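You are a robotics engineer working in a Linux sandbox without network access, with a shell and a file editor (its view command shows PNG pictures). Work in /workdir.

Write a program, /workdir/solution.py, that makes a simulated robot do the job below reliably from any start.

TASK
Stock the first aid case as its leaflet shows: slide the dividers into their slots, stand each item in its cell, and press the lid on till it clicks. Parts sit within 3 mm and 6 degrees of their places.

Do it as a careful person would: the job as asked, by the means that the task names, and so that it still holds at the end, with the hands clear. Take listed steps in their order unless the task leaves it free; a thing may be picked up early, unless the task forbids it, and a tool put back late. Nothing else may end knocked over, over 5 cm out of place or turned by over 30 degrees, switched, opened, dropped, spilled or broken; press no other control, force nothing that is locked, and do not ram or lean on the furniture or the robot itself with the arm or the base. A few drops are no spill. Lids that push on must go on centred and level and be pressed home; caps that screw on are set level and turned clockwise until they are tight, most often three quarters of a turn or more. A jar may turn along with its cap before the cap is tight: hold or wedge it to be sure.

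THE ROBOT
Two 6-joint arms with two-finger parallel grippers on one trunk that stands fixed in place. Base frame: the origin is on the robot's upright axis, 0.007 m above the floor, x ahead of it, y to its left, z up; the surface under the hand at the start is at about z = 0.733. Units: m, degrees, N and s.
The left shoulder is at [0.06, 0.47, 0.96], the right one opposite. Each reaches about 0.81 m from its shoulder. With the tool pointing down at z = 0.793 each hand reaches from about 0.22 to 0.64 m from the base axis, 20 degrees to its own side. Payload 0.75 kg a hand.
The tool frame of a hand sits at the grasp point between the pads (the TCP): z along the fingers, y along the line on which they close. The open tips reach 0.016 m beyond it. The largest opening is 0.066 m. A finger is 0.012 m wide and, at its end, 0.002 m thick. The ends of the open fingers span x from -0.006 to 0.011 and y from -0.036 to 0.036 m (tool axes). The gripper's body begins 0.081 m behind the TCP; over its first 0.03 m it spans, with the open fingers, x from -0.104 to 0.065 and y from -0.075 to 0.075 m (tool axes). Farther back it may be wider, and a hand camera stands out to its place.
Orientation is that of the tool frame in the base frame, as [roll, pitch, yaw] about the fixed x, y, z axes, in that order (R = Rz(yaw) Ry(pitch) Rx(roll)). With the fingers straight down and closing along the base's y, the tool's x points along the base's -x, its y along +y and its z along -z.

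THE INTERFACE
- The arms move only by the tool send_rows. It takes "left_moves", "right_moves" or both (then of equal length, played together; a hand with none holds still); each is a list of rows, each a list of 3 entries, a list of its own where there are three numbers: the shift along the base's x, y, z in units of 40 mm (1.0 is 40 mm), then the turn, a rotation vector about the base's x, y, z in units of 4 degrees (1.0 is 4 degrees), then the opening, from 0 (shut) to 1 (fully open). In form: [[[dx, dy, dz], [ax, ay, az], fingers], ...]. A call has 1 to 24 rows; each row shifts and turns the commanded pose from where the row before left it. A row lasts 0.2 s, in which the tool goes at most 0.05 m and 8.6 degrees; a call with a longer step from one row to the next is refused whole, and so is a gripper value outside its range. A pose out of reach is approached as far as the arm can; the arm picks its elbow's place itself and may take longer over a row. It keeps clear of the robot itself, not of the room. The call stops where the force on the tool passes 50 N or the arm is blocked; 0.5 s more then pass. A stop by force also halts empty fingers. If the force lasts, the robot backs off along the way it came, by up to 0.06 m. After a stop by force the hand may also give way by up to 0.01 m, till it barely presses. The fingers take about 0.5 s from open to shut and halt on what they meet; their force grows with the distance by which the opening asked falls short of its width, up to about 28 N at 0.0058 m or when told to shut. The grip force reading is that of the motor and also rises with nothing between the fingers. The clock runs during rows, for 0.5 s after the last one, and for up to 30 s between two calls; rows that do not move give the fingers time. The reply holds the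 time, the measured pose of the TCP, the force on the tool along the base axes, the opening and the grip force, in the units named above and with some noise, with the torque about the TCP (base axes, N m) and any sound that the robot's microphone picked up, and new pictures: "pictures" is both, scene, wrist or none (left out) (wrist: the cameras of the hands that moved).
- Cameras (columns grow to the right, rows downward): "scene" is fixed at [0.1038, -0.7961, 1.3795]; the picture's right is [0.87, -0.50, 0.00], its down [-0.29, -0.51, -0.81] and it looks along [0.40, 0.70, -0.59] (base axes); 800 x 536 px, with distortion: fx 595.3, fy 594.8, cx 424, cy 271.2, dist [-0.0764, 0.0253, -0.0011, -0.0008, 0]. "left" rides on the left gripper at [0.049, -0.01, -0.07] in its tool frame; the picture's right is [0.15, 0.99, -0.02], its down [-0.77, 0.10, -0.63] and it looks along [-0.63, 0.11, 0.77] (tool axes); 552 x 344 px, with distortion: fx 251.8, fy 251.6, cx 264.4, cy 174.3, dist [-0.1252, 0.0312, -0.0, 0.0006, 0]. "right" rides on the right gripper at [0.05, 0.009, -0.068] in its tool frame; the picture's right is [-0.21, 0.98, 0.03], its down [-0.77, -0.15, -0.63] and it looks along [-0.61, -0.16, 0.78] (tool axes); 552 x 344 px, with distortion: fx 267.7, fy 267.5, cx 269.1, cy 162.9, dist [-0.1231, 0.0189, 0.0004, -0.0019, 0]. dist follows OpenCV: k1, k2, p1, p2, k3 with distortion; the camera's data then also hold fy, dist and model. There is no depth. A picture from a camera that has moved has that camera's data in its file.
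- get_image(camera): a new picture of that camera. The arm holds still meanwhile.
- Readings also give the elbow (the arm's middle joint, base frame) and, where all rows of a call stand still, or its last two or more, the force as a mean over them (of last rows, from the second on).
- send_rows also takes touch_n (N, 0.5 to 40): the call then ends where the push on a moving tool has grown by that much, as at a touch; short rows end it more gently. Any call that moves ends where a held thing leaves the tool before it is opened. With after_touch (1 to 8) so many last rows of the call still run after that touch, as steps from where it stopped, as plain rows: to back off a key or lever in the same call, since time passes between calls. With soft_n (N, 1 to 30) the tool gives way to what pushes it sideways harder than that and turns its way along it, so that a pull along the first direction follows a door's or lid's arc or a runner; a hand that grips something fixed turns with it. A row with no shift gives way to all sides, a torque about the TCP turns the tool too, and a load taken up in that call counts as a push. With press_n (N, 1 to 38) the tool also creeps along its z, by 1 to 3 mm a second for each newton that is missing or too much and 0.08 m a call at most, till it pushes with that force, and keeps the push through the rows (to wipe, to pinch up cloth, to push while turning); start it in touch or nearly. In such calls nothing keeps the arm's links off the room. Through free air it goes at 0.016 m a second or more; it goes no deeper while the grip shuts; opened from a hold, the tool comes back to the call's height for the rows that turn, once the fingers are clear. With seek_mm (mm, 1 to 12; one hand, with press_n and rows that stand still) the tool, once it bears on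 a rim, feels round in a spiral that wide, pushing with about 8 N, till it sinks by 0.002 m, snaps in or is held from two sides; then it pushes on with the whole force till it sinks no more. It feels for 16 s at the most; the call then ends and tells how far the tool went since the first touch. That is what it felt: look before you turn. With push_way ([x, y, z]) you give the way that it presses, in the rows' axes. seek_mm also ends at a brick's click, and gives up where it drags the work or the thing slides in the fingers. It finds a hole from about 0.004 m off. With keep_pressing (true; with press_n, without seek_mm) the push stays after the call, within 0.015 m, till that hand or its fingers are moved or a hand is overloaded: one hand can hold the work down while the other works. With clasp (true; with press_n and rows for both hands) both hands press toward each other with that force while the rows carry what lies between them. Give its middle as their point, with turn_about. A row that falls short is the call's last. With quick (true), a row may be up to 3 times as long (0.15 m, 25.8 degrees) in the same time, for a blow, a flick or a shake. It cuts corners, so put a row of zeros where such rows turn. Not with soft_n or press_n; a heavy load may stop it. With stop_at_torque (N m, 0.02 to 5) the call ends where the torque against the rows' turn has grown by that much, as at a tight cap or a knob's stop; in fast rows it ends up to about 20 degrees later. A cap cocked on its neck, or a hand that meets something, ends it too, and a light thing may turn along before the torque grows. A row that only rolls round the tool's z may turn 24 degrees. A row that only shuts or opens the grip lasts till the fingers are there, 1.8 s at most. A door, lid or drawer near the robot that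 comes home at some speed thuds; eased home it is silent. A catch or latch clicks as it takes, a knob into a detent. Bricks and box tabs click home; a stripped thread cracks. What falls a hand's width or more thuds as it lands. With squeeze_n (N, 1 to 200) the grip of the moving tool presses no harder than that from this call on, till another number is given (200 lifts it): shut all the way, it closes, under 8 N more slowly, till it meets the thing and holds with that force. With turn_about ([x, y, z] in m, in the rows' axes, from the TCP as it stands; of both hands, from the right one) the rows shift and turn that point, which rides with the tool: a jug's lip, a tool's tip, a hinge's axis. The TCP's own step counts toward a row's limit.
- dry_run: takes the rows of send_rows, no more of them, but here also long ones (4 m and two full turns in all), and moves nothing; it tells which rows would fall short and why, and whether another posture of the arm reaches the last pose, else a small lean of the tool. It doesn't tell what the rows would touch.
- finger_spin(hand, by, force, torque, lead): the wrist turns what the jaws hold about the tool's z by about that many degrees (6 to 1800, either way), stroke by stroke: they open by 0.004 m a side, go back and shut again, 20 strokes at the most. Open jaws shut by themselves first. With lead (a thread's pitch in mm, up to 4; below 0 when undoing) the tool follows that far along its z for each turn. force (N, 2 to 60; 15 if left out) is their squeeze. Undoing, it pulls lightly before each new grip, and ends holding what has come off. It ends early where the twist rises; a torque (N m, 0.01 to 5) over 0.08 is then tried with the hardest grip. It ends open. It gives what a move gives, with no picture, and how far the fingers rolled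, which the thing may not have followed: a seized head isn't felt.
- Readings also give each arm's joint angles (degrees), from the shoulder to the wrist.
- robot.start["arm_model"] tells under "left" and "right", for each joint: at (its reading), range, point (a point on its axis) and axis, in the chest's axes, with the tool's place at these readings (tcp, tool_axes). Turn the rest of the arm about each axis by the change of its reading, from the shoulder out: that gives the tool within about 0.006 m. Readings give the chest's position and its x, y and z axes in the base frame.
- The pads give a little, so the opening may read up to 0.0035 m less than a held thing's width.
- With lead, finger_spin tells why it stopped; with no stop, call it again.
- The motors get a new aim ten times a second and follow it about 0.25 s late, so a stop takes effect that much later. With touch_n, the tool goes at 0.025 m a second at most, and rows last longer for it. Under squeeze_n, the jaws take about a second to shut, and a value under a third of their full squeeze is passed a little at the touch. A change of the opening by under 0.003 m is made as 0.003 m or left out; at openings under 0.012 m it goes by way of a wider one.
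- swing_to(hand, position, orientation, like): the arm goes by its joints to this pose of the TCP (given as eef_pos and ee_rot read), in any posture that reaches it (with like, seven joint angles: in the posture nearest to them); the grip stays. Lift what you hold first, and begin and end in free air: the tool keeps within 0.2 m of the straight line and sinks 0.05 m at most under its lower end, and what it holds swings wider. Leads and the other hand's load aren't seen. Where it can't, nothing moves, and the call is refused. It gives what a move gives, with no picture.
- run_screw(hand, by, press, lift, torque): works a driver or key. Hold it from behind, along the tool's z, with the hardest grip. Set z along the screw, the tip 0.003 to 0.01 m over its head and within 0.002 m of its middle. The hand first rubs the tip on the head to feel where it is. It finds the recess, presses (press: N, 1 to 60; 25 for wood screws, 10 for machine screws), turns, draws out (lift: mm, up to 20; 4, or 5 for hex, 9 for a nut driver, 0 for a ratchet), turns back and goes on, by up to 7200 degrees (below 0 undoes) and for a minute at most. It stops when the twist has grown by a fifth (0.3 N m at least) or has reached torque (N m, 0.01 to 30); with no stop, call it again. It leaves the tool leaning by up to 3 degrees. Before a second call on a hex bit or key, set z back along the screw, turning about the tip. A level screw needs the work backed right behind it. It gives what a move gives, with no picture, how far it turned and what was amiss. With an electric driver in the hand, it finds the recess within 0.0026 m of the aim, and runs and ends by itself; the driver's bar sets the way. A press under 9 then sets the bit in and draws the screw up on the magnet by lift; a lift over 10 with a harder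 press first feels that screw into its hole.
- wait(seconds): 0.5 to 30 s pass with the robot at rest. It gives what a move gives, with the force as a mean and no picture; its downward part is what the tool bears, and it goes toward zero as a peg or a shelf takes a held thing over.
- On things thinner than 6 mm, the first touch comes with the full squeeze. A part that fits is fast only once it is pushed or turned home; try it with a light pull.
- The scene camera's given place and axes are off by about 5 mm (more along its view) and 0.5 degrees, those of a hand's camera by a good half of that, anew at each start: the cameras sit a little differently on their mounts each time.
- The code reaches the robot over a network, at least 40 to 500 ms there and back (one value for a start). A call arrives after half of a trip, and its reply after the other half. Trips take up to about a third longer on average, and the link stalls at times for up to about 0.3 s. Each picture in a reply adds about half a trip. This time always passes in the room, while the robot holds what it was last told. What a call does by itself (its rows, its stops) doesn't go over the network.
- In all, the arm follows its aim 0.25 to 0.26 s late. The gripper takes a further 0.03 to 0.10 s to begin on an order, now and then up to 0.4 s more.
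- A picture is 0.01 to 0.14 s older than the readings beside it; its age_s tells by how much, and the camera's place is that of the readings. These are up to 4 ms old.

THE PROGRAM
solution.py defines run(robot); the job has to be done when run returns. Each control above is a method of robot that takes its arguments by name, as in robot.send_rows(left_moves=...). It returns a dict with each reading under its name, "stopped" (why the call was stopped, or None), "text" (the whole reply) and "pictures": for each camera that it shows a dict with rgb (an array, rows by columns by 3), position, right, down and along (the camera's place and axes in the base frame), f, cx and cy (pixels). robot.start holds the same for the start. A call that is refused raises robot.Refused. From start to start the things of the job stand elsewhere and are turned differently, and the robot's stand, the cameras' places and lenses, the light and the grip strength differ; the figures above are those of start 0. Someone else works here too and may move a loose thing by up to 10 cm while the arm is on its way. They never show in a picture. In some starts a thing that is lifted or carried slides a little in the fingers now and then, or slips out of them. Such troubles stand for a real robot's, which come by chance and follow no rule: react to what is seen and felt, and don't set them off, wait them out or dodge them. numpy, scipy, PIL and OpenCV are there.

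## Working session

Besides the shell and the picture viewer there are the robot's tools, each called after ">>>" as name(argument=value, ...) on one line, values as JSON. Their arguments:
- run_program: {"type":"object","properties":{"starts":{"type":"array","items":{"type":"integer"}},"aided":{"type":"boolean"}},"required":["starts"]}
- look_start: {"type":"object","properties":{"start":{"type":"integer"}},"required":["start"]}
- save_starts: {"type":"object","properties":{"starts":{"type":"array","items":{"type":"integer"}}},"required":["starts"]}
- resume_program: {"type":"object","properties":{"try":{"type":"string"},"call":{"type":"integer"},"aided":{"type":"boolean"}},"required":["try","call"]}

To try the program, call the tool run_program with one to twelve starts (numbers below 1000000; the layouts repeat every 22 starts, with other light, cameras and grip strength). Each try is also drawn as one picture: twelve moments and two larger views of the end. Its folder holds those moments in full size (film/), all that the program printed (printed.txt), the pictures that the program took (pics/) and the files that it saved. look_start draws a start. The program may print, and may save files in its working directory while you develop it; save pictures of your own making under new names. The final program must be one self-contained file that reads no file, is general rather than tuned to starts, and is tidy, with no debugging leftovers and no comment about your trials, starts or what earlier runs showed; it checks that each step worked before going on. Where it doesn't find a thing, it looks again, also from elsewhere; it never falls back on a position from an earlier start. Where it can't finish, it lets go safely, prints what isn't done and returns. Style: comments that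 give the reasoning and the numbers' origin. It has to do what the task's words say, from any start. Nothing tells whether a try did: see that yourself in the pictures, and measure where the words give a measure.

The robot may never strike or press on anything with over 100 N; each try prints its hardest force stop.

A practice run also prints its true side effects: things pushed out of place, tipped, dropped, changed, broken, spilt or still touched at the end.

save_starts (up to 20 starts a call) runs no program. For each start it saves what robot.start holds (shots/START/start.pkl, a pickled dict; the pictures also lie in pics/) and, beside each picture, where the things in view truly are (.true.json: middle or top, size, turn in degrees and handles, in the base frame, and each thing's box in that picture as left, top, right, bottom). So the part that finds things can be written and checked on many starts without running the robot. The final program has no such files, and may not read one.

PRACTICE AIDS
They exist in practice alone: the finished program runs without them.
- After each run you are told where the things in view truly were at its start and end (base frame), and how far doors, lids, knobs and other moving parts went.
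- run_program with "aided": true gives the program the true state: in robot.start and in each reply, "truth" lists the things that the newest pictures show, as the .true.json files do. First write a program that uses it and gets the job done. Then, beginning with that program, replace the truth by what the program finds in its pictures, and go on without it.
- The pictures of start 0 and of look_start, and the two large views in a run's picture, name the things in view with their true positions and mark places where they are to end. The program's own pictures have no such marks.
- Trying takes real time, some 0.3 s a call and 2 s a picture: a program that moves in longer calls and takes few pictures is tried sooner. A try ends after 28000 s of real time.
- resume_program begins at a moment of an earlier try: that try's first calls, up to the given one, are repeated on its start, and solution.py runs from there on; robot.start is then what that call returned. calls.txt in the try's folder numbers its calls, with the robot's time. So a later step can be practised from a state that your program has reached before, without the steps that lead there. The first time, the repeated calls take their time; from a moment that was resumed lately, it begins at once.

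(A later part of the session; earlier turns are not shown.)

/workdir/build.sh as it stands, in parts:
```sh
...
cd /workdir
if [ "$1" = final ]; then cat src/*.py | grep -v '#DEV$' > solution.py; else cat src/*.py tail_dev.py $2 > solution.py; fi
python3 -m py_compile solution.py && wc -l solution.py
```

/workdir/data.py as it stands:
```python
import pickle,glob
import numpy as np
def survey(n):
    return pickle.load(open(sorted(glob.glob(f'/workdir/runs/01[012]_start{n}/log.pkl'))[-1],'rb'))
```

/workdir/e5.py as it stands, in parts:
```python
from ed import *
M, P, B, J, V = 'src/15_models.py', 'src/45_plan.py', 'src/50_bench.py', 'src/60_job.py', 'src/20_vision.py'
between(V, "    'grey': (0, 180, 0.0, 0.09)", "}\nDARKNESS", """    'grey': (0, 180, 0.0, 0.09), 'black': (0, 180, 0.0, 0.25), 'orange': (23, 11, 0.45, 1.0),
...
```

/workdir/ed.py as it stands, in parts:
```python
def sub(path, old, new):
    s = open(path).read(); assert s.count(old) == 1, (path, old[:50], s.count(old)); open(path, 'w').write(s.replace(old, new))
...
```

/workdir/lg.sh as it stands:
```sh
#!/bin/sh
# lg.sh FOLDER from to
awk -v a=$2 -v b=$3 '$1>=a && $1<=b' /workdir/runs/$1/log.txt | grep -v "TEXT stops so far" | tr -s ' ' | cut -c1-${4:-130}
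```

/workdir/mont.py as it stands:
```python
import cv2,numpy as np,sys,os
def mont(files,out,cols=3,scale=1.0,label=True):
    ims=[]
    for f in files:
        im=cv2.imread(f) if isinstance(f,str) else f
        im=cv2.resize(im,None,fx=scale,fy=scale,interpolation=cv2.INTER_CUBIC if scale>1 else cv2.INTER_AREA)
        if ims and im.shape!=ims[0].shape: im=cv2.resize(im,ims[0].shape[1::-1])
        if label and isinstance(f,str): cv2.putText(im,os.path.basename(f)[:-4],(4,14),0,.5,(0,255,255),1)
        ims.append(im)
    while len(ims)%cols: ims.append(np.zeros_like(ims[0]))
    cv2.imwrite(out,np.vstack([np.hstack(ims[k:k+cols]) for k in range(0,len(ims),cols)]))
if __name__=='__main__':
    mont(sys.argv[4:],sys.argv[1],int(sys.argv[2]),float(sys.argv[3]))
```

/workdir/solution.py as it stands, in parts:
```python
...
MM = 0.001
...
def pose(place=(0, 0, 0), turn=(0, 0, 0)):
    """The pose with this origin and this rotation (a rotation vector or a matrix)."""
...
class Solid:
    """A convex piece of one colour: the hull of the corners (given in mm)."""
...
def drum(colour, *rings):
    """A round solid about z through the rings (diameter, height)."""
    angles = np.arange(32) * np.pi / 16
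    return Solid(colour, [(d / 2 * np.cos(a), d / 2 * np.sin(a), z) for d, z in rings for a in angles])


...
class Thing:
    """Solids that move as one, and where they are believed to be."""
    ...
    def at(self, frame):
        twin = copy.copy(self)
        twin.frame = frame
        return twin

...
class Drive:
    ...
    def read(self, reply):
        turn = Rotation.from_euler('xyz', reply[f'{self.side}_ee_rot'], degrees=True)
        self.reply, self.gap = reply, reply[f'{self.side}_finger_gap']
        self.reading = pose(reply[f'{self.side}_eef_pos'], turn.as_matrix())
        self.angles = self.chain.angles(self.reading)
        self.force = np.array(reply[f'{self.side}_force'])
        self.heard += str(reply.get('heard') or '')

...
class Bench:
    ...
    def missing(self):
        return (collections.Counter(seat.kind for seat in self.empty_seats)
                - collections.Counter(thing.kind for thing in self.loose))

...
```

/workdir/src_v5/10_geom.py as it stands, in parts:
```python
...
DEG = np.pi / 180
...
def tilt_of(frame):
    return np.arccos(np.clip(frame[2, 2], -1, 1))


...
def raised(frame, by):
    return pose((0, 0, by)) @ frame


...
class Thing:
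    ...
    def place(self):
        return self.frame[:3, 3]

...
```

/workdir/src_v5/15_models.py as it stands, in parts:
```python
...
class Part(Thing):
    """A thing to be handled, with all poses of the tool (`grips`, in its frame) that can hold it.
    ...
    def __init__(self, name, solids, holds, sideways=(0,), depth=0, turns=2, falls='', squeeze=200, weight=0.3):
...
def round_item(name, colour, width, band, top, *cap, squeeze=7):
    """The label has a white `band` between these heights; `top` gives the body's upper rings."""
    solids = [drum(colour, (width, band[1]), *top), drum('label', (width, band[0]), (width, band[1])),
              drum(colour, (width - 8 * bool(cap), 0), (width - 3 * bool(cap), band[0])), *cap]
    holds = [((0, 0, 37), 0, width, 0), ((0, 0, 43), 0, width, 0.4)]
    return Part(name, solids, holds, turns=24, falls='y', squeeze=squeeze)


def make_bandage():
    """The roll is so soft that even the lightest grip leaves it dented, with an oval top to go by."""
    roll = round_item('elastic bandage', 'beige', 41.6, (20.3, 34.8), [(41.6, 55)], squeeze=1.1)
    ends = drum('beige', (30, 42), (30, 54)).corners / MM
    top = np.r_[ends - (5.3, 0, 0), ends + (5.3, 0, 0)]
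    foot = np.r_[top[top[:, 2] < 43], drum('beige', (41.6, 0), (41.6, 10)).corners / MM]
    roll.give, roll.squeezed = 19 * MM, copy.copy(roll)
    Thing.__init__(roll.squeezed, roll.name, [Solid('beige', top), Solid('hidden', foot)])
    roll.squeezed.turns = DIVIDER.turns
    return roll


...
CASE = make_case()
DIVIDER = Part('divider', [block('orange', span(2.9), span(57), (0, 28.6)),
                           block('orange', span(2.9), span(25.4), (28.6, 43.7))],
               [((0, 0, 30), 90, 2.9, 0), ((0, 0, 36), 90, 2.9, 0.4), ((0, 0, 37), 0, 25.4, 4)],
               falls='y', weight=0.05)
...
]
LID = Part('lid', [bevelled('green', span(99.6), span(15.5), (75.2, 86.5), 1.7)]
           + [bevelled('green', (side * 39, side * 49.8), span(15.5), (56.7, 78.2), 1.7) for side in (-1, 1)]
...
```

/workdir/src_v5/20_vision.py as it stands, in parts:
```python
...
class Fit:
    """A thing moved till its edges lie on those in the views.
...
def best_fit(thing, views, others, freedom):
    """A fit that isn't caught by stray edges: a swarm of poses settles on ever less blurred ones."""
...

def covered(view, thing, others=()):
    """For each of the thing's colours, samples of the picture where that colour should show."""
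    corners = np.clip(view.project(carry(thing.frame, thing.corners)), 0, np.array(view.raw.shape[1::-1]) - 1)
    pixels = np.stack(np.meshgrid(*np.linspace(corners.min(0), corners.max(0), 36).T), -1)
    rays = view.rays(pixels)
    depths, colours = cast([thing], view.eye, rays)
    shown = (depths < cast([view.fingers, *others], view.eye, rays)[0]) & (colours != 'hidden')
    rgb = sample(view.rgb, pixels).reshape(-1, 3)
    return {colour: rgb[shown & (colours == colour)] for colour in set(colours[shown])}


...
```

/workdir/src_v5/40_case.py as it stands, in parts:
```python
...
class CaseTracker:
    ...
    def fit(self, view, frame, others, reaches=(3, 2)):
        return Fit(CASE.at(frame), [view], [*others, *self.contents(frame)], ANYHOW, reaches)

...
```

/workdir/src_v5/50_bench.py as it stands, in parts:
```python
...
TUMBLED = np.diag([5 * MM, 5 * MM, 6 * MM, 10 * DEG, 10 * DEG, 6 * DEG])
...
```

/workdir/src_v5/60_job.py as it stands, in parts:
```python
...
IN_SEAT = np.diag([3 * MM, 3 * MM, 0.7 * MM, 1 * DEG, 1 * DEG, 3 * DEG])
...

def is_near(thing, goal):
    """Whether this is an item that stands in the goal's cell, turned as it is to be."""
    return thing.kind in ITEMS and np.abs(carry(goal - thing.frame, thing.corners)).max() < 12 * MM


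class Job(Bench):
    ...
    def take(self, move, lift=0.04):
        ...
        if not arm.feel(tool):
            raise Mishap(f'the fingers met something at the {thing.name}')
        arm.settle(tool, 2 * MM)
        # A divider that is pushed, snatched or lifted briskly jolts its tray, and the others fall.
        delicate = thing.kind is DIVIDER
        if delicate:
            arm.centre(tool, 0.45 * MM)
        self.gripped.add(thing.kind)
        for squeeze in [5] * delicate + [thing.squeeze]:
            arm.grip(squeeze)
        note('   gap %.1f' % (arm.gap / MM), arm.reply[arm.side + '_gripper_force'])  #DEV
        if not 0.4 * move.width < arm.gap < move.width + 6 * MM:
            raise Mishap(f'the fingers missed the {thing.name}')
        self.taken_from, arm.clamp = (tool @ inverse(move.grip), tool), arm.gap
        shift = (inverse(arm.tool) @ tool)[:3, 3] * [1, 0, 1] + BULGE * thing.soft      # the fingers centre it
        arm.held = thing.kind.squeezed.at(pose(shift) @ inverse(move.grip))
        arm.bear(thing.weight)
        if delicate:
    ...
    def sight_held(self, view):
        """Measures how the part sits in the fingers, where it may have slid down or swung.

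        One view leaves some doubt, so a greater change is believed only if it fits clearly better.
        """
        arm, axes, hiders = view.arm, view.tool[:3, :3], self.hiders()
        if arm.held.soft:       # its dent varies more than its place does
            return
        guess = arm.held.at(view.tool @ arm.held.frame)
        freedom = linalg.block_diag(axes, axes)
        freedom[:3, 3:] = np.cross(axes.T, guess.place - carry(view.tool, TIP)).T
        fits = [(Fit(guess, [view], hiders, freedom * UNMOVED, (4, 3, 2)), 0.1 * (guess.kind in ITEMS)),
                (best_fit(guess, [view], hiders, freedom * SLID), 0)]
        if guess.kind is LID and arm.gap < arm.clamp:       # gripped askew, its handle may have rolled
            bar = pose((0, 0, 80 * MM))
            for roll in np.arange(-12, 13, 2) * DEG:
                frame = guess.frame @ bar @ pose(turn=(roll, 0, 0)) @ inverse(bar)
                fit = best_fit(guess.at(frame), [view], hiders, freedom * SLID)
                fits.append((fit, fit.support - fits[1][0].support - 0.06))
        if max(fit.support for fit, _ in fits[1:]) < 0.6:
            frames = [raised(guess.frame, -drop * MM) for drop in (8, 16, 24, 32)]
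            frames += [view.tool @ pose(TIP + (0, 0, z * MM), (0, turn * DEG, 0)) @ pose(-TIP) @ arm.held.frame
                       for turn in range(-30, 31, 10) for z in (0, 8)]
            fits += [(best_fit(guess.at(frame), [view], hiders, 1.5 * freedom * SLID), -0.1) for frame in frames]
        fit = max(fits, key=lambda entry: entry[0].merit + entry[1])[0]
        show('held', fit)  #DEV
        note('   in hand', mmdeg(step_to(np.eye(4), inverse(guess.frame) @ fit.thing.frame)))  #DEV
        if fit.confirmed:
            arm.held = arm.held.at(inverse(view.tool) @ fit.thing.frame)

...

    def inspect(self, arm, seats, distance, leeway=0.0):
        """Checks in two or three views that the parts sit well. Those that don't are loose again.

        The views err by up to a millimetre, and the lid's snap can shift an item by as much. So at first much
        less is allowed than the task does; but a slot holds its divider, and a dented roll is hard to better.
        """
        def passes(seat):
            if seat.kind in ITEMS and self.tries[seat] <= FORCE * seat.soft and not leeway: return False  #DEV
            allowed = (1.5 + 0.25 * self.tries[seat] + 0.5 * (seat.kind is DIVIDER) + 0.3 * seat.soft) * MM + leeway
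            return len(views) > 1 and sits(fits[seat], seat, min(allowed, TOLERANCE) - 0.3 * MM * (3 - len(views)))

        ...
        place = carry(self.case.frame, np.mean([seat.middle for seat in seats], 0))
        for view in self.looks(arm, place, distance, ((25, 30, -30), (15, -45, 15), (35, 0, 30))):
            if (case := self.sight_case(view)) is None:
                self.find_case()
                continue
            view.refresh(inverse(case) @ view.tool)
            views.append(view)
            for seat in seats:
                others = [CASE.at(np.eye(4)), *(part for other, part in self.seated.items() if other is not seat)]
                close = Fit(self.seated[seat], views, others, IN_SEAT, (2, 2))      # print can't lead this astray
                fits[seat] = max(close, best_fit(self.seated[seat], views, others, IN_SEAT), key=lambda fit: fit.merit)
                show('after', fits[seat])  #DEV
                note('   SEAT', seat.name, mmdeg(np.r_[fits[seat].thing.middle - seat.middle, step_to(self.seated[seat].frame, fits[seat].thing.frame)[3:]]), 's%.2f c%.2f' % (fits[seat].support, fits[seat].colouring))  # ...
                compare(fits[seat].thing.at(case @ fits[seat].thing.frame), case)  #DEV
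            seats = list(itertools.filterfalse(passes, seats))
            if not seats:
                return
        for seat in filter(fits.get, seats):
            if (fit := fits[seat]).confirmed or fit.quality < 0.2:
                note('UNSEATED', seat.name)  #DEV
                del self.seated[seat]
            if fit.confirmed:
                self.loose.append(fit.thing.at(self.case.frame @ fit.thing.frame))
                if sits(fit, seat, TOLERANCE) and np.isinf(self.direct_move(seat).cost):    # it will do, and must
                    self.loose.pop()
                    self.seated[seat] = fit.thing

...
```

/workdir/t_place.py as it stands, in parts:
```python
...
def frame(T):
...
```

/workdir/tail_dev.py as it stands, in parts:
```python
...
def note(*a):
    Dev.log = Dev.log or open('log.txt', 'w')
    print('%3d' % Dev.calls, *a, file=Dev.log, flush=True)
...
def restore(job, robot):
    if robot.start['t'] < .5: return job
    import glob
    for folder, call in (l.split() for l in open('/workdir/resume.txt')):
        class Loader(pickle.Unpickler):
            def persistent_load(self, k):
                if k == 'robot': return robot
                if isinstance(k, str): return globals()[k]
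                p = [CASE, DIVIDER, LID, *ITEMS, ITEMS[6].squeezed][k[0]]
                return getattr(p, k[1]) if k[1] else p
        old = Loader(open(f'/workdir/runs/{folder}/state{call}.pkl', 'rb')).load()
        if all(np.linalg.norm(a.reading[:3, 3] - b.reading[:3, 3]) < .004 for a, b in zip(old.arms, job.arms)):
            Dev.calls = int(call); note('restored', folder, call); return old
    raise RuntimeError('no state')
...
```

```bash
cd /workdir; cat ed.py; python3 - <<'E'
from ed import sub
sub('src/15_models.py','''def make_bandage():
    """The roll is so soft that even the lightest grip leaves it dented, with an oval top to go by."""
    roll = round_item('elastic bandage', 'beige', 41.6, (20.3, 34.8), [(41.6, 55)], squeeze=1.1)
    ends = drum('beige', (30, 42), (30, 54)).corners / MM
    top = np.r_[ends - (5.3, 0, 0), ends + (5.3, 0, 0)]
    foot = np.r_[top[top[:, 2] < 43], drum('beige', (41.6, 0), (41.6, 10)).corners / MM]
    roll.give, roll.squeezed = 19 * MM, copy.copy(roll)
    Thing.__init__(roll.squeezed, roll.name, [Solid('beige', top), Solid('hidden', foot)])
''','''def dented_roll(length, width):
    """The roll is so soft that even the lightest grip leaves it dented, with an oval top to go by."""
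    ends, half = drum('beige', (width, 42), (width, 54)).corners / MM, ((length - width) / 2, 0, 0)
    top = np.r_[ends - half, ends + half]
    foot = np.r_[top[top[:, 2] < 43], drum('beige', (41.6, 0), (41.6, 10)).corners / MM]
    return Solid('beige', top), Solid('hidden', foot)


def make_bandage():
    roll = round_item('elastic bandage', 'beige', 41.6, (20.3, 34.8), [(41.6, 55)], squeeze=1.1)
    roll.give, roll.squeezed = 19 * MM, copy.copy(roll)
    Thing.__init__(roll.squeezed, roll.name, dented_roll(40.6, 30))
''')
sub('src/15_models.py','''LID = Part('lid',''','''DENTS = [Thing('elastic bandage', dented_roll(length, width))
         for length in (38.5, 40.5, 42.5) for width in (26, 28, 30, 32, 34)]
LID = Part('lid',''')
sub('src/20_vision.py','''def covered(view, thing, others=()):''','''def blended_fit(thing, shapes, views, others, freedom):
    """A fit of a thing that may have any of these shapes. Each counts for its place by how well it fits."""
    fits = [best_fit(shape.at(thing.frame), views, others, freedom) for shape in shapes]
    weights = np.exp([fit.merit / 0.03 for fit in fits])
    best, middle = fits[weights.argmax()], np.average([fit.thing.middle for fit in fits], 0, weights)
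    best.thing = thing.at(pose(middle - best.thing.middle) @ best.thing.frame)
    return best


def covered(view, thing, others=()):''')
sub('src/60_job.py','''        for squeeze in [5] * delicate + [thing.squeeze]:
''','''        for squeeze in [5, 20] * delicate + [thing.squeeze]:    # a jump from light to full may be left out
''')
sub('src/60_job.py','''                others = [CASE.at(np.eye(4)), *(part for other, part in self.seated.items() if other is not seat)]
                close = Fit(self.seated[seat], views, others, IN_SEAT, (2, 2))      # print can't lead this astray
                fits[seat] = max(close, best_fit(self.seated[seat], views, others, IN_SEAT), key=lambda fit: fit.merit)
''','''                fits[seat] = self.sight_seated(self.seated[seat], views)
''')
sub('src/60_job.py','''    def inspect(self, arm, seats, distance, leeway=0.0):
        """Checks in two or three views that the parts sit well. Those that don't are loose again.
''','''    def sight_seated(self, part, views):
        """The part as these views have it; they and the part are in the case's frame."""
        others = [CASE.at(np.eye(4)), *(other for other in self.seated.values() if other is not part)]
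        if part.dented:
            return blended_fit(part, DENTS, views, others, IN_SEAT)
        close = Fit(part, views, others, IN_SEAT, (2, 2))       # print can't lead this astray
        return max(close, best_fit(part, views, others, IN_SEAT), key=lambda fit: fit.merit)

    def inspect(self, arm, seats, distance, leeway=0.0):
        """Checks in two or three views that the parts sit well. The others are loose again, or missing.
''')
sub('src/60_job.py','''            if (fit := fits[seat]).confirmed or fit.quality < 0.2:
                note('UNSEATED', seat.name)  #DEV
                del self.seated[seat]
            if fit.confirmed:
''','''            note('UNSEATED', seat.name)  #DEV
            del self.seated[seat]
            if (fit := fits[seat]).confirmed:
''')
sub('tail_dev.py',"for folder, call in (l.split() for l in open('/workdir/resume.txt')):","for folder, call, *code in (l.split() for l in open('/workdir/resume.txt')):")
sub('tail_dev.py',"note('restored', folder, call); return old","note('restored', folder, call); exec(' '.join(code), globals(), dict(job=old)); return old")
E
echo "062_start333 98 job.inspect(job.right,[job.seats[1]],0.2)" > resume.txt; echo 16 > stop_at.txt; cat build.sh; ./build.sh dev; python3 -c "import ast;ast.parse(open('/workdir/solution.py').read())"; grep -n "self.seated\b" src/40_case.py
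```

```text
def sub(path, old, new):
    s = open(path).read(); assert s.count(old) == 1, (path, old[:50], s.count(old)); open(path, 'w').write(s.replace(old, new))
def between(path, a, b, new):
    s = open(path).read(); i = s.index(a); j = s.index(b, i + 1) if b else len(s); open(path, 'w').write(s[:i] + new + s[j:])
#!/bin/sh
# build.sh dev | final
cd /workdir
if [ "$1" = final ]; then cat src/*.py | grep -v '#DEV$' > solution.py; else cat src/*.py tail_dev.py $2 > solution.py; fi
python3 -m py_compile solution.py && wc -l solution.py
2317 solution.py
19:        self.seated = {}        # for each seat that is filled, the part as it sits in the case
41:        return [part.at(frame @ part.frame) for part in self.seated.values()]
```

>>> resume_program(try="062_start333", call=98, aided=true)

```text
start 333: the program ran to its end; ended at 489 s after 50 calls; force stops 0; side effects: none; picture: runs/064_start333/film.png
truly, at the start (base frame, m): first aid case middle [0.529, -0.022, 0.752], turned -96.0 degrees; case divider middle [0.317, -0.186, 0.76], turned -114.0 degrees; case divider middle [0.324, -0.26, 0.76], turned 84.0 degrees; case divider middle [0.288, -0.316, 0.76], turned 72.0 degrees; case divider middle [0.288, -0.412, 0.76], turned 90.0 degrees; case divider middle [0.385, -0.241, 0.76], turned 64.0 degrees; case divider middle [0.362, -0.296, 0.76], turned 86.0 degrees; case divider middle [0.356, -0.323, 0.76], turned 82.0 degrees; case divider middle [0.349, -0.429, 0.76], turned 84.0 degrees; eye wash bottle middle [0.484, 0.331, 0.772], turned 137.0 degrees; burn gel jar middle [0.498, 0.217, 0.766], turned 123.0 degrees; bandage strip box middle [0.452, 0.187, 0.771], turned -98.0 degrees; gauze pad box middle [0.585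, 0.349, 0.767], turned -8.0 degrees; elastic bandage middle [0.419, 0.377, 0.765]; exam glove box middle [0.58, 0.273, 0.769], turned -51.0 degrees; iodine bottle middle [0.52, 0.397, 0.773], turned 93.0 degrees
truly, at the end (base frame, m): first aid case middle [0.405, -0.075, 0.752], turned -10.0 degrees; case divider middle [0.412, -0.04, 0.762], turned -10.0 degrees; case divider middle [0.324, -0.26, 0.76], turned 84.0 degrees; case divider middle [0.46, -0.049, 0.762], turned 170.0 degrees; case divider middle [0.288, -0.412, 0.76], turned 90.0 degrees; case divider middle [0.385, -0.241, 0.76], turned 64.0 degrees; case divider middle [0.362, -0.296, 0.76], turned 86.0 degrees; case divider middle [0.356, -0.323, 0.76], turned 82.0 degrees; case divider middle [0.362, -0.031, 0.762], turned 170.0 degrees; eye wash bottle middle [0.484, 0.331, 0.772], turned 137.0 degrees; burn gel jar middle [0.498, 0.217, 0.766], turned 123.0 degrees; bandage strip box middle [0.452, 0.187, 0.771], turned -98.0 degrees; gauze pad box middle [0.585, 0.349, 0.767], turned -8.0 degrees; elastic bandage middle [0.419, 0.377, 0.765]; exam glove box middle [0.58, 0.273, 0.769], turned -51.0 degrees; iodine bottle middle [0.52, 0.397, 0.773], turned 93.0 degrees
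Not done, as stop. Still to be put in place: divider, divider, divider, divider, divider, elastic bandage, exam glove box, iodine bottle, cotton ball jar, cold spray can, alcohol wipe box, eye wash bottle, burn gel jar, bandage strip box, gauze pad box, lid.
calls 148 cpu 22
```

```bash
cd /workdir && cp final_v3.py solution.py; ./lg.sh 064_start333 98 150 120 | grep -v "surprise\|fit case\|fit divider\|centre\|fit after\|fit near\|fit held" | head -50
```

```text
 98 restored 062_start333 98
 99 SEAT divider [ 1.1 1.2 0.2 0. 0.2 -2. ] s0.79 c0.94
 99 truth case divider [ 0.4 32.6 48. ] tilt 12 yaw 0 mine [ 1.1 36.3 28. ] tilt 0.2 yaw -2.0
100 SEAT divider [ 0.6 1.4 -1.5 -0.5 1.4 -0.1] s0.45 c0.48
100 truth case divider [ 0.4 32.6 48. ] tilt 12 yaw 0 mine [ 0.6 36.5 26.4] tilt 1.5 yaw -0.1
101 SEAT divider [ 0.2 1.1 -1. 0.5 0.6 0.7] s0.44 c0.49
101 truth case divider [ 0.4 32.6 48. ] tilt 12 yaw 0 mine [ 0.2 36.2 26.9] tilt 0.7 yaw 0.7
101 UNSEATED divider
101 CHECKPOINT 18 cpu 2
101 SEARCH ['divider'] [369.4 -85.7 856.7]
104 take divider right (409.7 -38.6 760.2 y-10.6 t11.4) cost 0.6 tip [ 0. 0. 30.] axis [ 0. 0. -100.]
105 fit before (410.1 -38.1 760.0 y169.4 t11.6) s0.88 c0.85 n139
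105 shift [ 0.3 0.5 -0.1 0.1 -0.1 0.1]
107 fit before (409.8 -38.5 760.6 y169.5 t11.6) s0.83 c0.71 n235
107 shift [-0.3 -0.4 0.5 0. 0.1 0.1]
108 feel [0.2 0.2 0.8 0.1 0.2 0.1]
113 gap 1.9 32.0
116 in hand [ 0.2 0.6 0.3 1. -0.6 0.2]
117 in hand [-0. 0.1 0. 0.2 -0. 0.1]
117 truth case divider [-1.8 33.2 70. ] tilt 7 yaw 0 mine [-1.1 34.4 70. ] tilt 7.9 yaw 0.5
119 corner 8.6 [ 0.2 0.3 0.3 -0.2 0.2 0.2]
120 half 14.0 [ 0.3 2. 2.2 0.3 -0.1 0.2]
121 down 29.8 [ 0.6 1.1 1.3 -0.1 -0.3 0.3]
121 weight 0.06
124 SEAT divider [-0. 0.3 -0.1 0.2 0.7 -0.1] s0.88 c0.96
124 truth case divider [ 0. 34.5 28. ] tilt 0 yaw 0 mine [-0. 35.4 27.8] tilt 0.8 yaw -0.1
125 SEAT divider [ 0. 0. -0.1 -0.1 0.6 -0.2] s0.89 c0.79
125 truth case divider [ 0. 34.5 28. ] tilt 0 yaw 0 mine [ 0. 35.1 27.8] tilt 0.6 yaw -0.2
125 CHECKPOINT 17 cpu 20
125 take divider right (284.5 -317.9 740.4 y-108.0 t0.0) cost 0.6 tip [ 0. 0. 30.] axis [ 0. 8.7 -99.6]
126 fit before (286.3 -317.8 738.1 y71.9 t0.8) s0.89 c0.90 n157
126 shift [ 1.8 0.1 -2.4 -0.8 0. -0. ]
128 fit before (286.0 -317.0 738.6 y71.8 t0.7) s0.82 c0.79 n238
128 shift [-0.3 0.9 0.5 0.1 -0. -0.1]
129 feel [ 0.5 -0.4 0.5 -0.2 0.1 -0.1]
134 gap 1.9 31.9
137 in hand [ 0.2 0. 0.1 0.1 -0.5 0.1]
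138 in hand [ 0.1 0.5 0.7 1.2 -0.3 0.2]
138 truth case divider [49. 33. 71.] tilt 8 yaw 0 mine [49.6 34.1 70.9] tilt 9.0 yaw 0.4
140 corner 9.0 [ 0.1 -0.8 -0. -0. 0.1 0.1]
141 half 13.8 [ 0. 2.1 2.2 0.1 -0.2 0.1]
142 down 29.2 [-0.2 0. 2. 0.3 -0.2 0.2]
142 weight 0.05
145 SEAT divider [-0.2 -0.3 -0.1 0.1 -0.8 -0.3] s0.76 c0.72
145 truth case divider [49.6 35.2 28. ] tilt 0 yaw 0 mine [49.8 34.8 27.7] tilt 0.8 yaw -0.3
146 SEAT divider [-0.4 -0.4 0. 0.2 -0.1 -0.1] s0.81 c0.75
146 truth case divider [49.6 35.2 28. ] tilt 0 yaw 0 mine [49.6 34.7 27.9] tilt 0.2 yaw -0.1
146 CHECKPOINT 16 cpu 22
148 TEXT taken
148 FINAL cas[-21.6,-161.4,-1.8] cas[20.1,-317.4,-1.8] cas[10.0,-131.8,-1.8] cas[-2.8,-190.0,-1.8] cas[-3.9,-217.7,-1.8]
```

```bash
cd /workdir && cat > t_raised.py <<'E'
exec(open('/workdir/dev.py').read())
from multiprocessing import Pool
def one(folder):
    out=[]
    for f in fits(folder,'after'):
        if f.name!='divider' or len(f.views)<2: continue
        part=DIVIDER.at(f.guess); a=max(Fit(part,f.views,f.others,IN_SEAT,(2,2)),best_fit(part,f.views,f.others,IN_SEAT),key=lambda x:x.merit)
        b=max((best_fit(part.at(raised(part.frame,h*MM)),f.views,f.others,TUMBLED) for h in (10,20)),key=lambda x:x.merit)
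        out.append((folder,f.call,np.r_[a.merit,b.merit,a.support,b.thing.place[2]/MM-6,tilt_of(b.thing.frame)/DEG]))
    return out
F=[d.split('/')[1] for p in ('052','053','054','056','061','062','064') for d in glob.glob(f'runs/{p}*/fits.pkl')]
with Pool(2) as p: R=sum(p.map(one,F),[])
print(len(R))
for r in sorted(R,key=lambda r:r[2][0]-r[2][1])[:9]: print(*r)
E
time python3 t_raised.py 2>&1 | tail -12
```

```text
299
064_start333 100 [ 0.3   0.8   0.45 20.11 11.43]
064_start333 101 [ 0.3   0.78  0.44 20.36 11.63]
062_start333 98 [ 0.27  0.74  0.46 20.46 11.5 ]
062_start333 97 [ 0.31  0.77  0.45 20.24 11.27]
056_start301 93 [ 0.69  0.8   0.81 -0.44  0.68]
053_start187 106 [ 0.69  0.79  0.83 -0.22  0.99]
053_start190 137 [ 0.63  0.72  0.85 -0.25  0.91]
062_start331 260 [0.7  0.78 0.79 0.17 0.24]
053_start196 142 [0.62 0.7  0.8  0.06 0.31]
real	0m44.984s
user	1m21.279s
sys	0m1.525s
```

```bash
cd /workdir && python3 - <<'E'
from ed import sub
sub('src/60_job.py','''        close = Fit(part, views, others, IN_SEAT, (2, 2))       # print can't lead this astray
        return max(close, best_fit(part, views, others, IN_SEAT), key=lambda fit: fit.merit)
''','''        close = Fit(part, views, others, IN_SEAT, (2, 2))       # print can't lead this astray
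        fits = [(close, 0), (best_fit(part, views, others, IN_SEAT), 0)]
        if part.kind is DIVIDER:        # it may have caught on its way down and slid in the fingers
            fits += [(best_fit(part.at(raised(part.frame, up * MM)), views, others, TUMBLED), -0.2) for up in (10, 20)]
        return likeliest(fits)
''')
sub('src/60_job.py','''        fit = max(fits, key=lambda entry: entry[0].merit + entry[1])[0]
''','''        fit = likeliest(fits)
''')
sub('src/60_job.py','''def is_near(thing, goal):''','''def likeliest(fits):
    """The best of these fits, each given with the merit that its kind of pose has beforehand."""
    return max(fits, key=lambda entry: entry[0].merit + entry[1])[0]


def is_near(thing, goal):''')
E
echo -1 > stop_at.txt; cat force.txt; ./build.sh dev; grep -n -i "stop" runs/059_start213/calls.txt | head -5 | cut -c1-200; wc -l runs/059_start213/calls.txt
```

```text
0
2325 solution.py
531 runs/059_start213/calls.txt
```

>>> run_program(starts=[334,335,336,337,338,339], aided=true)

```text
start 334: the program ran to its end; ended at 1128 s after 477 calls; force stops 0; side effects: none; picture: runs/065_start334/film.png
truly, at the start (base frame, m): first aid case middle [0.492, 0.048, 0.764], turned -75.0 degrees; case divider middle [0.397, -0.181, 0.772], turned 87.0 degrees; case divider middle [0.369, -0.236, 0.772], turned -96.0 degrees; case divider middle [0.37, -0.272, 0.772], turned 71.0 degrees; case divider middle [0.363, -0.333, 0.772], turned 96.0 degrees; case divider middle [0.457, -0.173, 0.772], turned 80.0 degrees; case divider middle [0.452, -0.217, 0.772], turned 74.0 degrees; case divider middle [0.426, -0.272, 0.772], turned 68.0 degrees; case divider middle [0.417, -0.386, 0.772], turned 76.0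 degrees; eye wash bottle middle [0.466, 0.287, 0.784], turned 102.0 degrees; burn gel jar middle [0.35, 0.239, 0.778], turned 106.0 degrees; bandage strip box middle [0.543, 0.254, 0.783], turned 86.0 degrees; gauze pad box middle [0.54, 0.354, 0.779], turned -75.0 degrees; elastic bandage middle [0.438, 0.432, 0.777]; exam glove box middle [0.52, 0.436, 0.781], turned 155.0 degrees; iodine bottle middle [0.469, 0.366, 0.785], turned 89.0 degrees
truly, at the end (base frame, m): first aid case middle [0.438, 0.018, 0.764], turned -39.0 degrees; case divider middle [0.42, 0.076, 0.774], turned 141.0 degrees; case divider middle [0.474, -0.056, 0.774], turned -39.0 degrees; case divider middle [0.416, -0.009, 0.774], turned 141.0 degrees; case divider middle [0.396, 0.007, 0.774], turned 141.0 degrees; case divider middle [0.459, 0.045, 0.774], turned 141.0 degrees; case divider middle [0.499, 0.014, 0.774], turned 141.0 degrees; case divider middle [0.538, -0.017, 0.774], turned -39.0 degrees; case divider middle [0.358, 0.039, 0.774], turned 141.0 degrees; eye wash bottle middle [0.337, 0.053, 0.786], turned 60.0 degrees; burn gel jar middle [0.377, 0.022, 0.78], turned 98.0 degrees; bandage strip box middle [0.406, -0.001, 0.785], turned 141.0 degrees; gauze pad box middle [0.445, -0.033, 0.781], turned -38.0 degrees; elastic bandage middle [0.494, -0.072, 0.779]; exam glove box middle [0.391, 0.101, 0.783], turned 141.0 degrees; iodine bottle middle [0.441, 0.06, 0.787], turned 49.0 degrees
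The case is stocked and its lid has clicked home.
calls 477 cpu 111

start 335: the program ran to its end; ended at 1340 s after 540 calls; force stops 0; side effects: none; picture: runs/065_start335/film.png
truly, at the start (base frame, m): first aid case middle [0.589, -0.019, 0.76], turned -103.0 degrees; case divider middle [0.376, -0.16, 0.768], turned 73.0 degrees; case divider middle [0.361, -0.253, 0.768], turned 67.0 degrees; case divider middle [0.327, -0.321, 0.768], turned 62.0 degrees; case divider middle [0.311, -0.34, 0.768], turned 66.0 degrees; case divider middle [0.454, -0.193, 0.768], turned 63.0 degrees; case divider middle [0.408, -0.237, 0.768], turned 87.0 degrees; case divider middle [0.417, -0.303, 0.768], turned 78.0 degrees; case divider middle [0.375, -0.369, 0.768], turned 80.0 degrees; eye wash bottle middle [0.527, 0.411, 0.78], turned 34.0 degrees; burn gel jar middle [0.516, 0.359, 0.774], turned -78.0 degrees; bandage strip box middle [0.57, 0.213, 0.779], turned 81.0 degrees; gauze pad box middle [0.662, 0.381, 0.775], turned 77.0 degrees; elastic bandage middle [0.488, 0.25, 0.773]; exam glove box middle [0.663, 0.299, 0.777], turned -18.0 degrees; iodine bottle middle [0.594, 0.437, 0.781], turned -174.0 degrees
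truly, at the end (base frame, m): first aid case middle [0.424, 0.048, 0.76], turned 77.0 degrees; case divider middle [0.391, 0.056, 0.77], turned -103.0 degrees; case divider middle [0.412, 0.154, 0.77], turned -103.0 degrees; case divider middle [0.459, 0.041, 0.77], turned -103.0 degrees; case divider middle [0.475, 0.114, 0.77], turned -103.0 degrees; case divider middle [0.379, 0.008, 0.77], turned -103.0 degrees; case divider middle [0.442, -0.033, 0.77], turned -103.0 degrees; case divider middle [0.401, 0.105, 0.77], turned -103.0 degrees; case divider middle [0.454, 0.016, 0.77], turned -103.0 degrees; eye wash bottle middle [0.437, -0.058, 0.782], turned 50.0 degrees; burn gel jar middle [0.449, -0.009, 0.776], turned -123.0 degrees; bandage strip box middle [0.455, 0.028, 0.781], turned 77.0 degrees; gauze pad box middle [0.468, 0.077, 0.777], turned 77.0 degrees; elastic bandage middle [0.482, 0.137, 0.775]; exam glove box middle [0.37, -0.028, 0.779], turned -103.0 degrees; iodine bottle middle [0.385, 0.031, 0.783], turned 102.0 degrees
The case is stocked and its lid has clicked home.
calls 540 cpu 113

start 336: the program ran to its end; ended at 1439 s after 537 calls; force stops 0; side effects: none; picture: runs/065_start336/film.png
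truly, at the start (base frame, m): first aid case middle [0.481, 0.113, 0.76], turned -85.0 degrees; case divider middle [0.287, -0.081, 0.768], turned 71.0 degrees; case divider middle [0.282, -0.163, 0.768], turned 89.0 degrees; case divider middle [0.281, -0.243, 0.768], turned 98.0 degrees; case divider middle [0.28, -0.291, 0.768], turned 89.0 degrees; case divider middle [0.343, -0.122, 0.768], turned 88.0 degrees; case divider middle [0.328, -0.149, 0.768], turned 83.0 degrees; case divider middle [0.354, -0.242, 0.768], turned 91.0 degrees; case divider middle [0.345, -0.279, 0.768], turned 98.0 degrees; eye wash bottle middle [0.311, 0.333, 0.78], turned 130.0 degrees; burn gel jar middle [0.401, 0.532, 0.774], turned 97.0 degrees; bandage strip box middle [0.416, 0.316, 0.779], turned 78.0 degrees; gauze pad box middle [0.478, 0.524, 0.775], turned -95.0 degrees; elastic bandage middle [0.328, 0.416, 0.774]; exam glove box middle [0.478, 0.402, 0.777], turned -177.0 degrees; iodine bottle middle [0.337, 0.529, 0.781], turned -128.0 degrees
truly, at the end (base frame, m): first aid case middle [0.358, 0.046, 0.76], turned -8.0 degrees; case divider middle [0.313, 0.086, 0.77], turned -8.0 degrees; case divider middle [0.328, 0.014, 0.77], turned 172.0 degrees; case divider middle [0.353, 0.011, 0.77], turned 173.0 degrees; case divider middle [0.461, 0.067, 0.77], turned -7.0 degrees; case divider middle [0.412, 0.073, 0.77], turned 173.0 degrees; case divider middle [0.362, 0.08, 0.77], turned 172.0 degrees; case divider middle [0.279, 0.02, 0.77], turned 172.0 degrees; eye wash bottle middle [0.254, 0.023, 0.782], turned 137.0 degrees; burn gel jar middle [0.305, 0.017, 0.776], turned 60.0 degrees; bandage strip box middle [0.34, 0.012, 0.781], turned 173.0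 degrees; gauze pad box middle [0.391, 0.005, 0.777], turned 172.0 degrees; elastic bandage middle [0.453, -0.002, 0.775]; exam glove box middle [0.274, 0.092, 0.779], turned 172.0 degrees; iodine bottle middle [0.338, 0.083, 0.783], turned -152.0 degrees; cotton ball jar middle [0.387, 0.077, 0.776], turned 65.0 degrees
Trying again, as no grip takes the divider to its place.
Trying again, as the elastic bandage has shifted in its cell.
Trying again, as the gauze pad box has shifted in its cell.
The case is stocked and its lid has clicked home.
calls 537 cpu 117

start 337: the program ran to its end; ended at 1350 s after 543 calls; force stops 0; side effects: none; picture: runs/065_start337/film.png
truly, at the start (base frame, m): first aid case middle [0.487, 0.11, 0.757], turned -78.0 degrees; case divider middle [0.34, -0.137, 0.765], turned 98.0 degrees; case divider middle [0.349, -0.2, 0.765], turned 98.0 degrees; case divider middle [0.366, -0.248, 0.765], turned 110.0 degrees; case divider middle [0.363, -0.35, 0.765], turned 80.0 degrees; case divider middle [0.412, -0.116, 0.765], turned 92.0 degrees; case divider middle [0.419, -0.173, 0.765], turned -90.0 degrees; case divider middle [0.422, -0.263, 0.765], turned 96.0 degrees; case divider middle [0.442, -0.302, 0.765], turned -87.0 degrees; eye wash bottle middle [0.294, 0.307, 0.777], turned 8.0 degrees; burn gel jar middle [0.276, 0.503, 0.771], turned 50.0 degrees; bandage strip box middle [0.48, 0.311, 0.776], turned 105.0 degrees; gauze pad box middle [0.461, 0.381, 0.772], turned -157.0 degrees; elastic bandage middle [0.303, 0.398, 0.77]; exam glove box middle [0.45, 0.499, 0.774], turned 61.0 degrees; iodine bottle middle [0.357, 0.515, 0.778], turned -106.0 degrees
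truly, at the end (base frame, m): first aid case middle [0.367, 0.028, 0.757], turned 5.0 degrees; case divider middle [0.414, 0.067, 0.767], turned -175.0 degrees; case divider middle [0.464, 0.072, 0.767], turned -175.0 degrees; case divider middle [0.37, -0.006, 0.767], turned -176.0 degrees; case divider middle [0.445, 0.0, 0.767], turned -175.0 degrees; case divider middle [0.314, 0.059, 0.767], turned -175.0 degrees; case divider middle [0.364, 0.063, 0.767], turned 5.0 degrees; case divider middle [0.295, -0.013, 0.767], turned -176.0 degrees; case divider middle [0.345, -0.009, 0.767], turned 5.0 degrees; eye wash bottle middle [0.27, -0.015, 0.779], turned 23.0 degrees; burn gel jar middle [0.319, -0.01, 0.773], turned -136.0 degrees; bandage strip box middle [0.357, -0.007, 0.778], turned -175.0 degrees; gauze pad box middle [0.407, -0.004, 0.774], turned -175.0 degrees; elastic bandage middle [0.469, 0.002, 0.772]; exam glove box middle [0.277, 0.056, 0.776], turned 4.0 degrees; iodine bottle middle [0.339, 0.061, 0.78], turned -131.0 degrees
Trying again, as the lid has slipped from the fingers.
The case is stocked and its lid has clicked home.
calls 543 cpu 126

start 338: the program ran to its end; ended at 1418 s after 539 calls; force stops 0; side effects: none; picture: runs/065_start338/film.png
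truly, at the start (base frame, m): first aid case middle [0.535, -0.004, 0.76], turned -99.0 degrees; case divider middle [0.342, -0.148, 0.767], turned 73.0 degrees; case divider middle [0.31, -0.232, 0.767], turned 87.0 degrees; case divider middle [0.297, -0.268, 0.767], turned 71.0 degrees; case divider middle [0.279, -0.34, 0.767], turned 73.0 degrees; case divider middle [0.401, -0.178, 0.767], turned 73.0 degrees; case divider middle [0.377, -0.211, 0.767], turned 91.0 degrees; case divider middle [0.376, -0.291, 0.767], turned 78.0 degrees; case divider middle [0.345, -0.37, 0.767], turned 71.0 degrees; eye wash bottle middle [0.495, 0.322, 0.779], turned -68.0 degrees; burn gel jar middle [0.572, 0.334, 0.773], turned -15.0 degrees; bandage strip box middle [0.522, 0.228, 0.778], turned 82.0 degrees; gauze pad box middle [0.638, 0.297, 0.774], turned 174.0 degrees; elastic bandage middle [0.505, 0.412, 0.773]; exam glove box middle [0.649, 0.386, 0.776], turned 89.0 degrees; iodine bottle middle [0.556, 0.275, 0.78], turned -50.0 degrees
truly, at the end (base frame, m): first aid case middle [0.399, 0.051, 0.76], turned -104.0 degrees; case divider middle [0.421, -0.007, 0.769], turned 76.0 degrees; case divider middle [0.382, 0.132, 0.769], turned 76.0 degrees; case divider middle [0.41, -0.055, 0.769], turned 76.0 degrees; case divider middle [0.348, -0.014, 0.769], turned -104.0 degrees; case divider middle [0.444, 0.091, 0.769], turned 76.0 degrees; case divider middle [0.371, 0.083, 0.769], turned 76.0 degrees; case divider middle [0.433, 0.042, 0.769], turned 76.0 degrees; case divider middle [0.365, 0.059, 0.769], turned 76.0 degrees; eye wash bottle middle [0.389, 0.155, 0.781], turned -140.0 degrees; burn gel jar middle [0.376, 0.107, 0.775], turned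 -178.0 degrees; bandage strip box middle [0.368, 0.073, 0.78], turned 77.0 degrees; gauze pad box middle [0.355, 0.022, 0.776], turned -104.0 degrees; elastic bandage middle [0.34, -0.038, 0.774]; exam glove box middle [0.454, 0.127, 0.778], turned 76.0 degrees; iodine bottle middle [0.44, 0.067, 0.782], turned -169.0 degrees
Trying again, as the burn gel jar has slipped from the fingers.
Trying again, as the gauze pad box has slipped from the fingers.
The case is stocked and its lid has clicked home.
calls 539 cpu 117

start 339: the program ran to its end; ended at 1267 s after 491 calls; force stops 0; side effects: none; picture: runs/065_start339/film.png
truly, at the start (base frame, m): first aid case middle [0.557, -0.07, 0.765], turned -104.0 degrees; case divider middle [0.405, -0.236, 0.772], turned 75.0 degrees; case divider middle [0.348, -0.321, 0.772], turned 70.0 degrees; case divider middle [0.341, -0.349, 0.772], turned 68.0 degrees; case divider middle [0.303, -0.414, 0.772], turned 61.0 degrees; case divider middle [0.456, -0.293, 0.772], turned 72.0 degrees; case divider middle [0.402, -0.336, 0.772], turned 44.0 degrees; case divider middle [0.404, -0.379, 0.772], turned 59.0 degrees; case divider middle [0.38, -0.429, 0.772], turned 43.0 degrees; eye wash bottle middle [0.458, 0.302, 0.784], turned 55.0 degrees; burn gel jar middle [0.445, 0.247, 0.778], turned -148.0 degrees; bandage strip box middle [0.505, 0.123, 0.783], turned 70.0 degrees; gauze pad box middle [0.606, 0.223, 0.779], turned 157.0 degrees; elastic bandage middle [0.405, 0.17, 0.777]; exam glove box middle [0.599, 0.307, 0.781], turned 82.0 degrees; iodine bottle middle [0.485, 0.172, 0.785], turned -43.0 degrees
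truly, at the end (base frame, m): first aid case middle [0.418, 0.012, 0.765], turned -14.0 degrees; case divider middle [0.427, 0.046, 0.775], turned 166.0 degrees; case divider middle [0.41, -0.022, 0.775], turned 165.0 degrees; case divider middle [0.482, -0.04, 0.775], turned 165.0 degrees; case divider middle [0.385, -0.015, 0.775], turned 166.0 degrees; case divider middle [0.379, 0.058, 0.775], turned 166.0 degrees; case divider middle [0.524, 0.021, 0.775], turned 166.0 degrees; case divider middle [0.337, -0.003, 0.775], turned 166.0 degrees; case divider middle [0.476, 0.033, 0.775], turned 166.0 degrees; eye wash bottle middle [0.313, 0.002, 0.787], turned 116.0 degrees; burn gel jar middle [0.361, -0.01, 0.78], turned -161.0 degrees; bandage strip box middle [0.397, -0.019, 0.785], turned 166.0 degrees; gauze pad box middle [0.447, -0.031, 0.781], turned 166.0 degrees; elastic bandage middle [0.506, -0.046, 0.78]; exam glove box middle [0.341, 0.067, 0.783], turned 166.0 degrees; iodine bottle middle [0.403, 0.052, 0.787], turned 2.0 degrees
Trying again, as the lid has slipped from the fingers.
The case is stocked and its lid has clicked home.
calls 491 cpu 116
```

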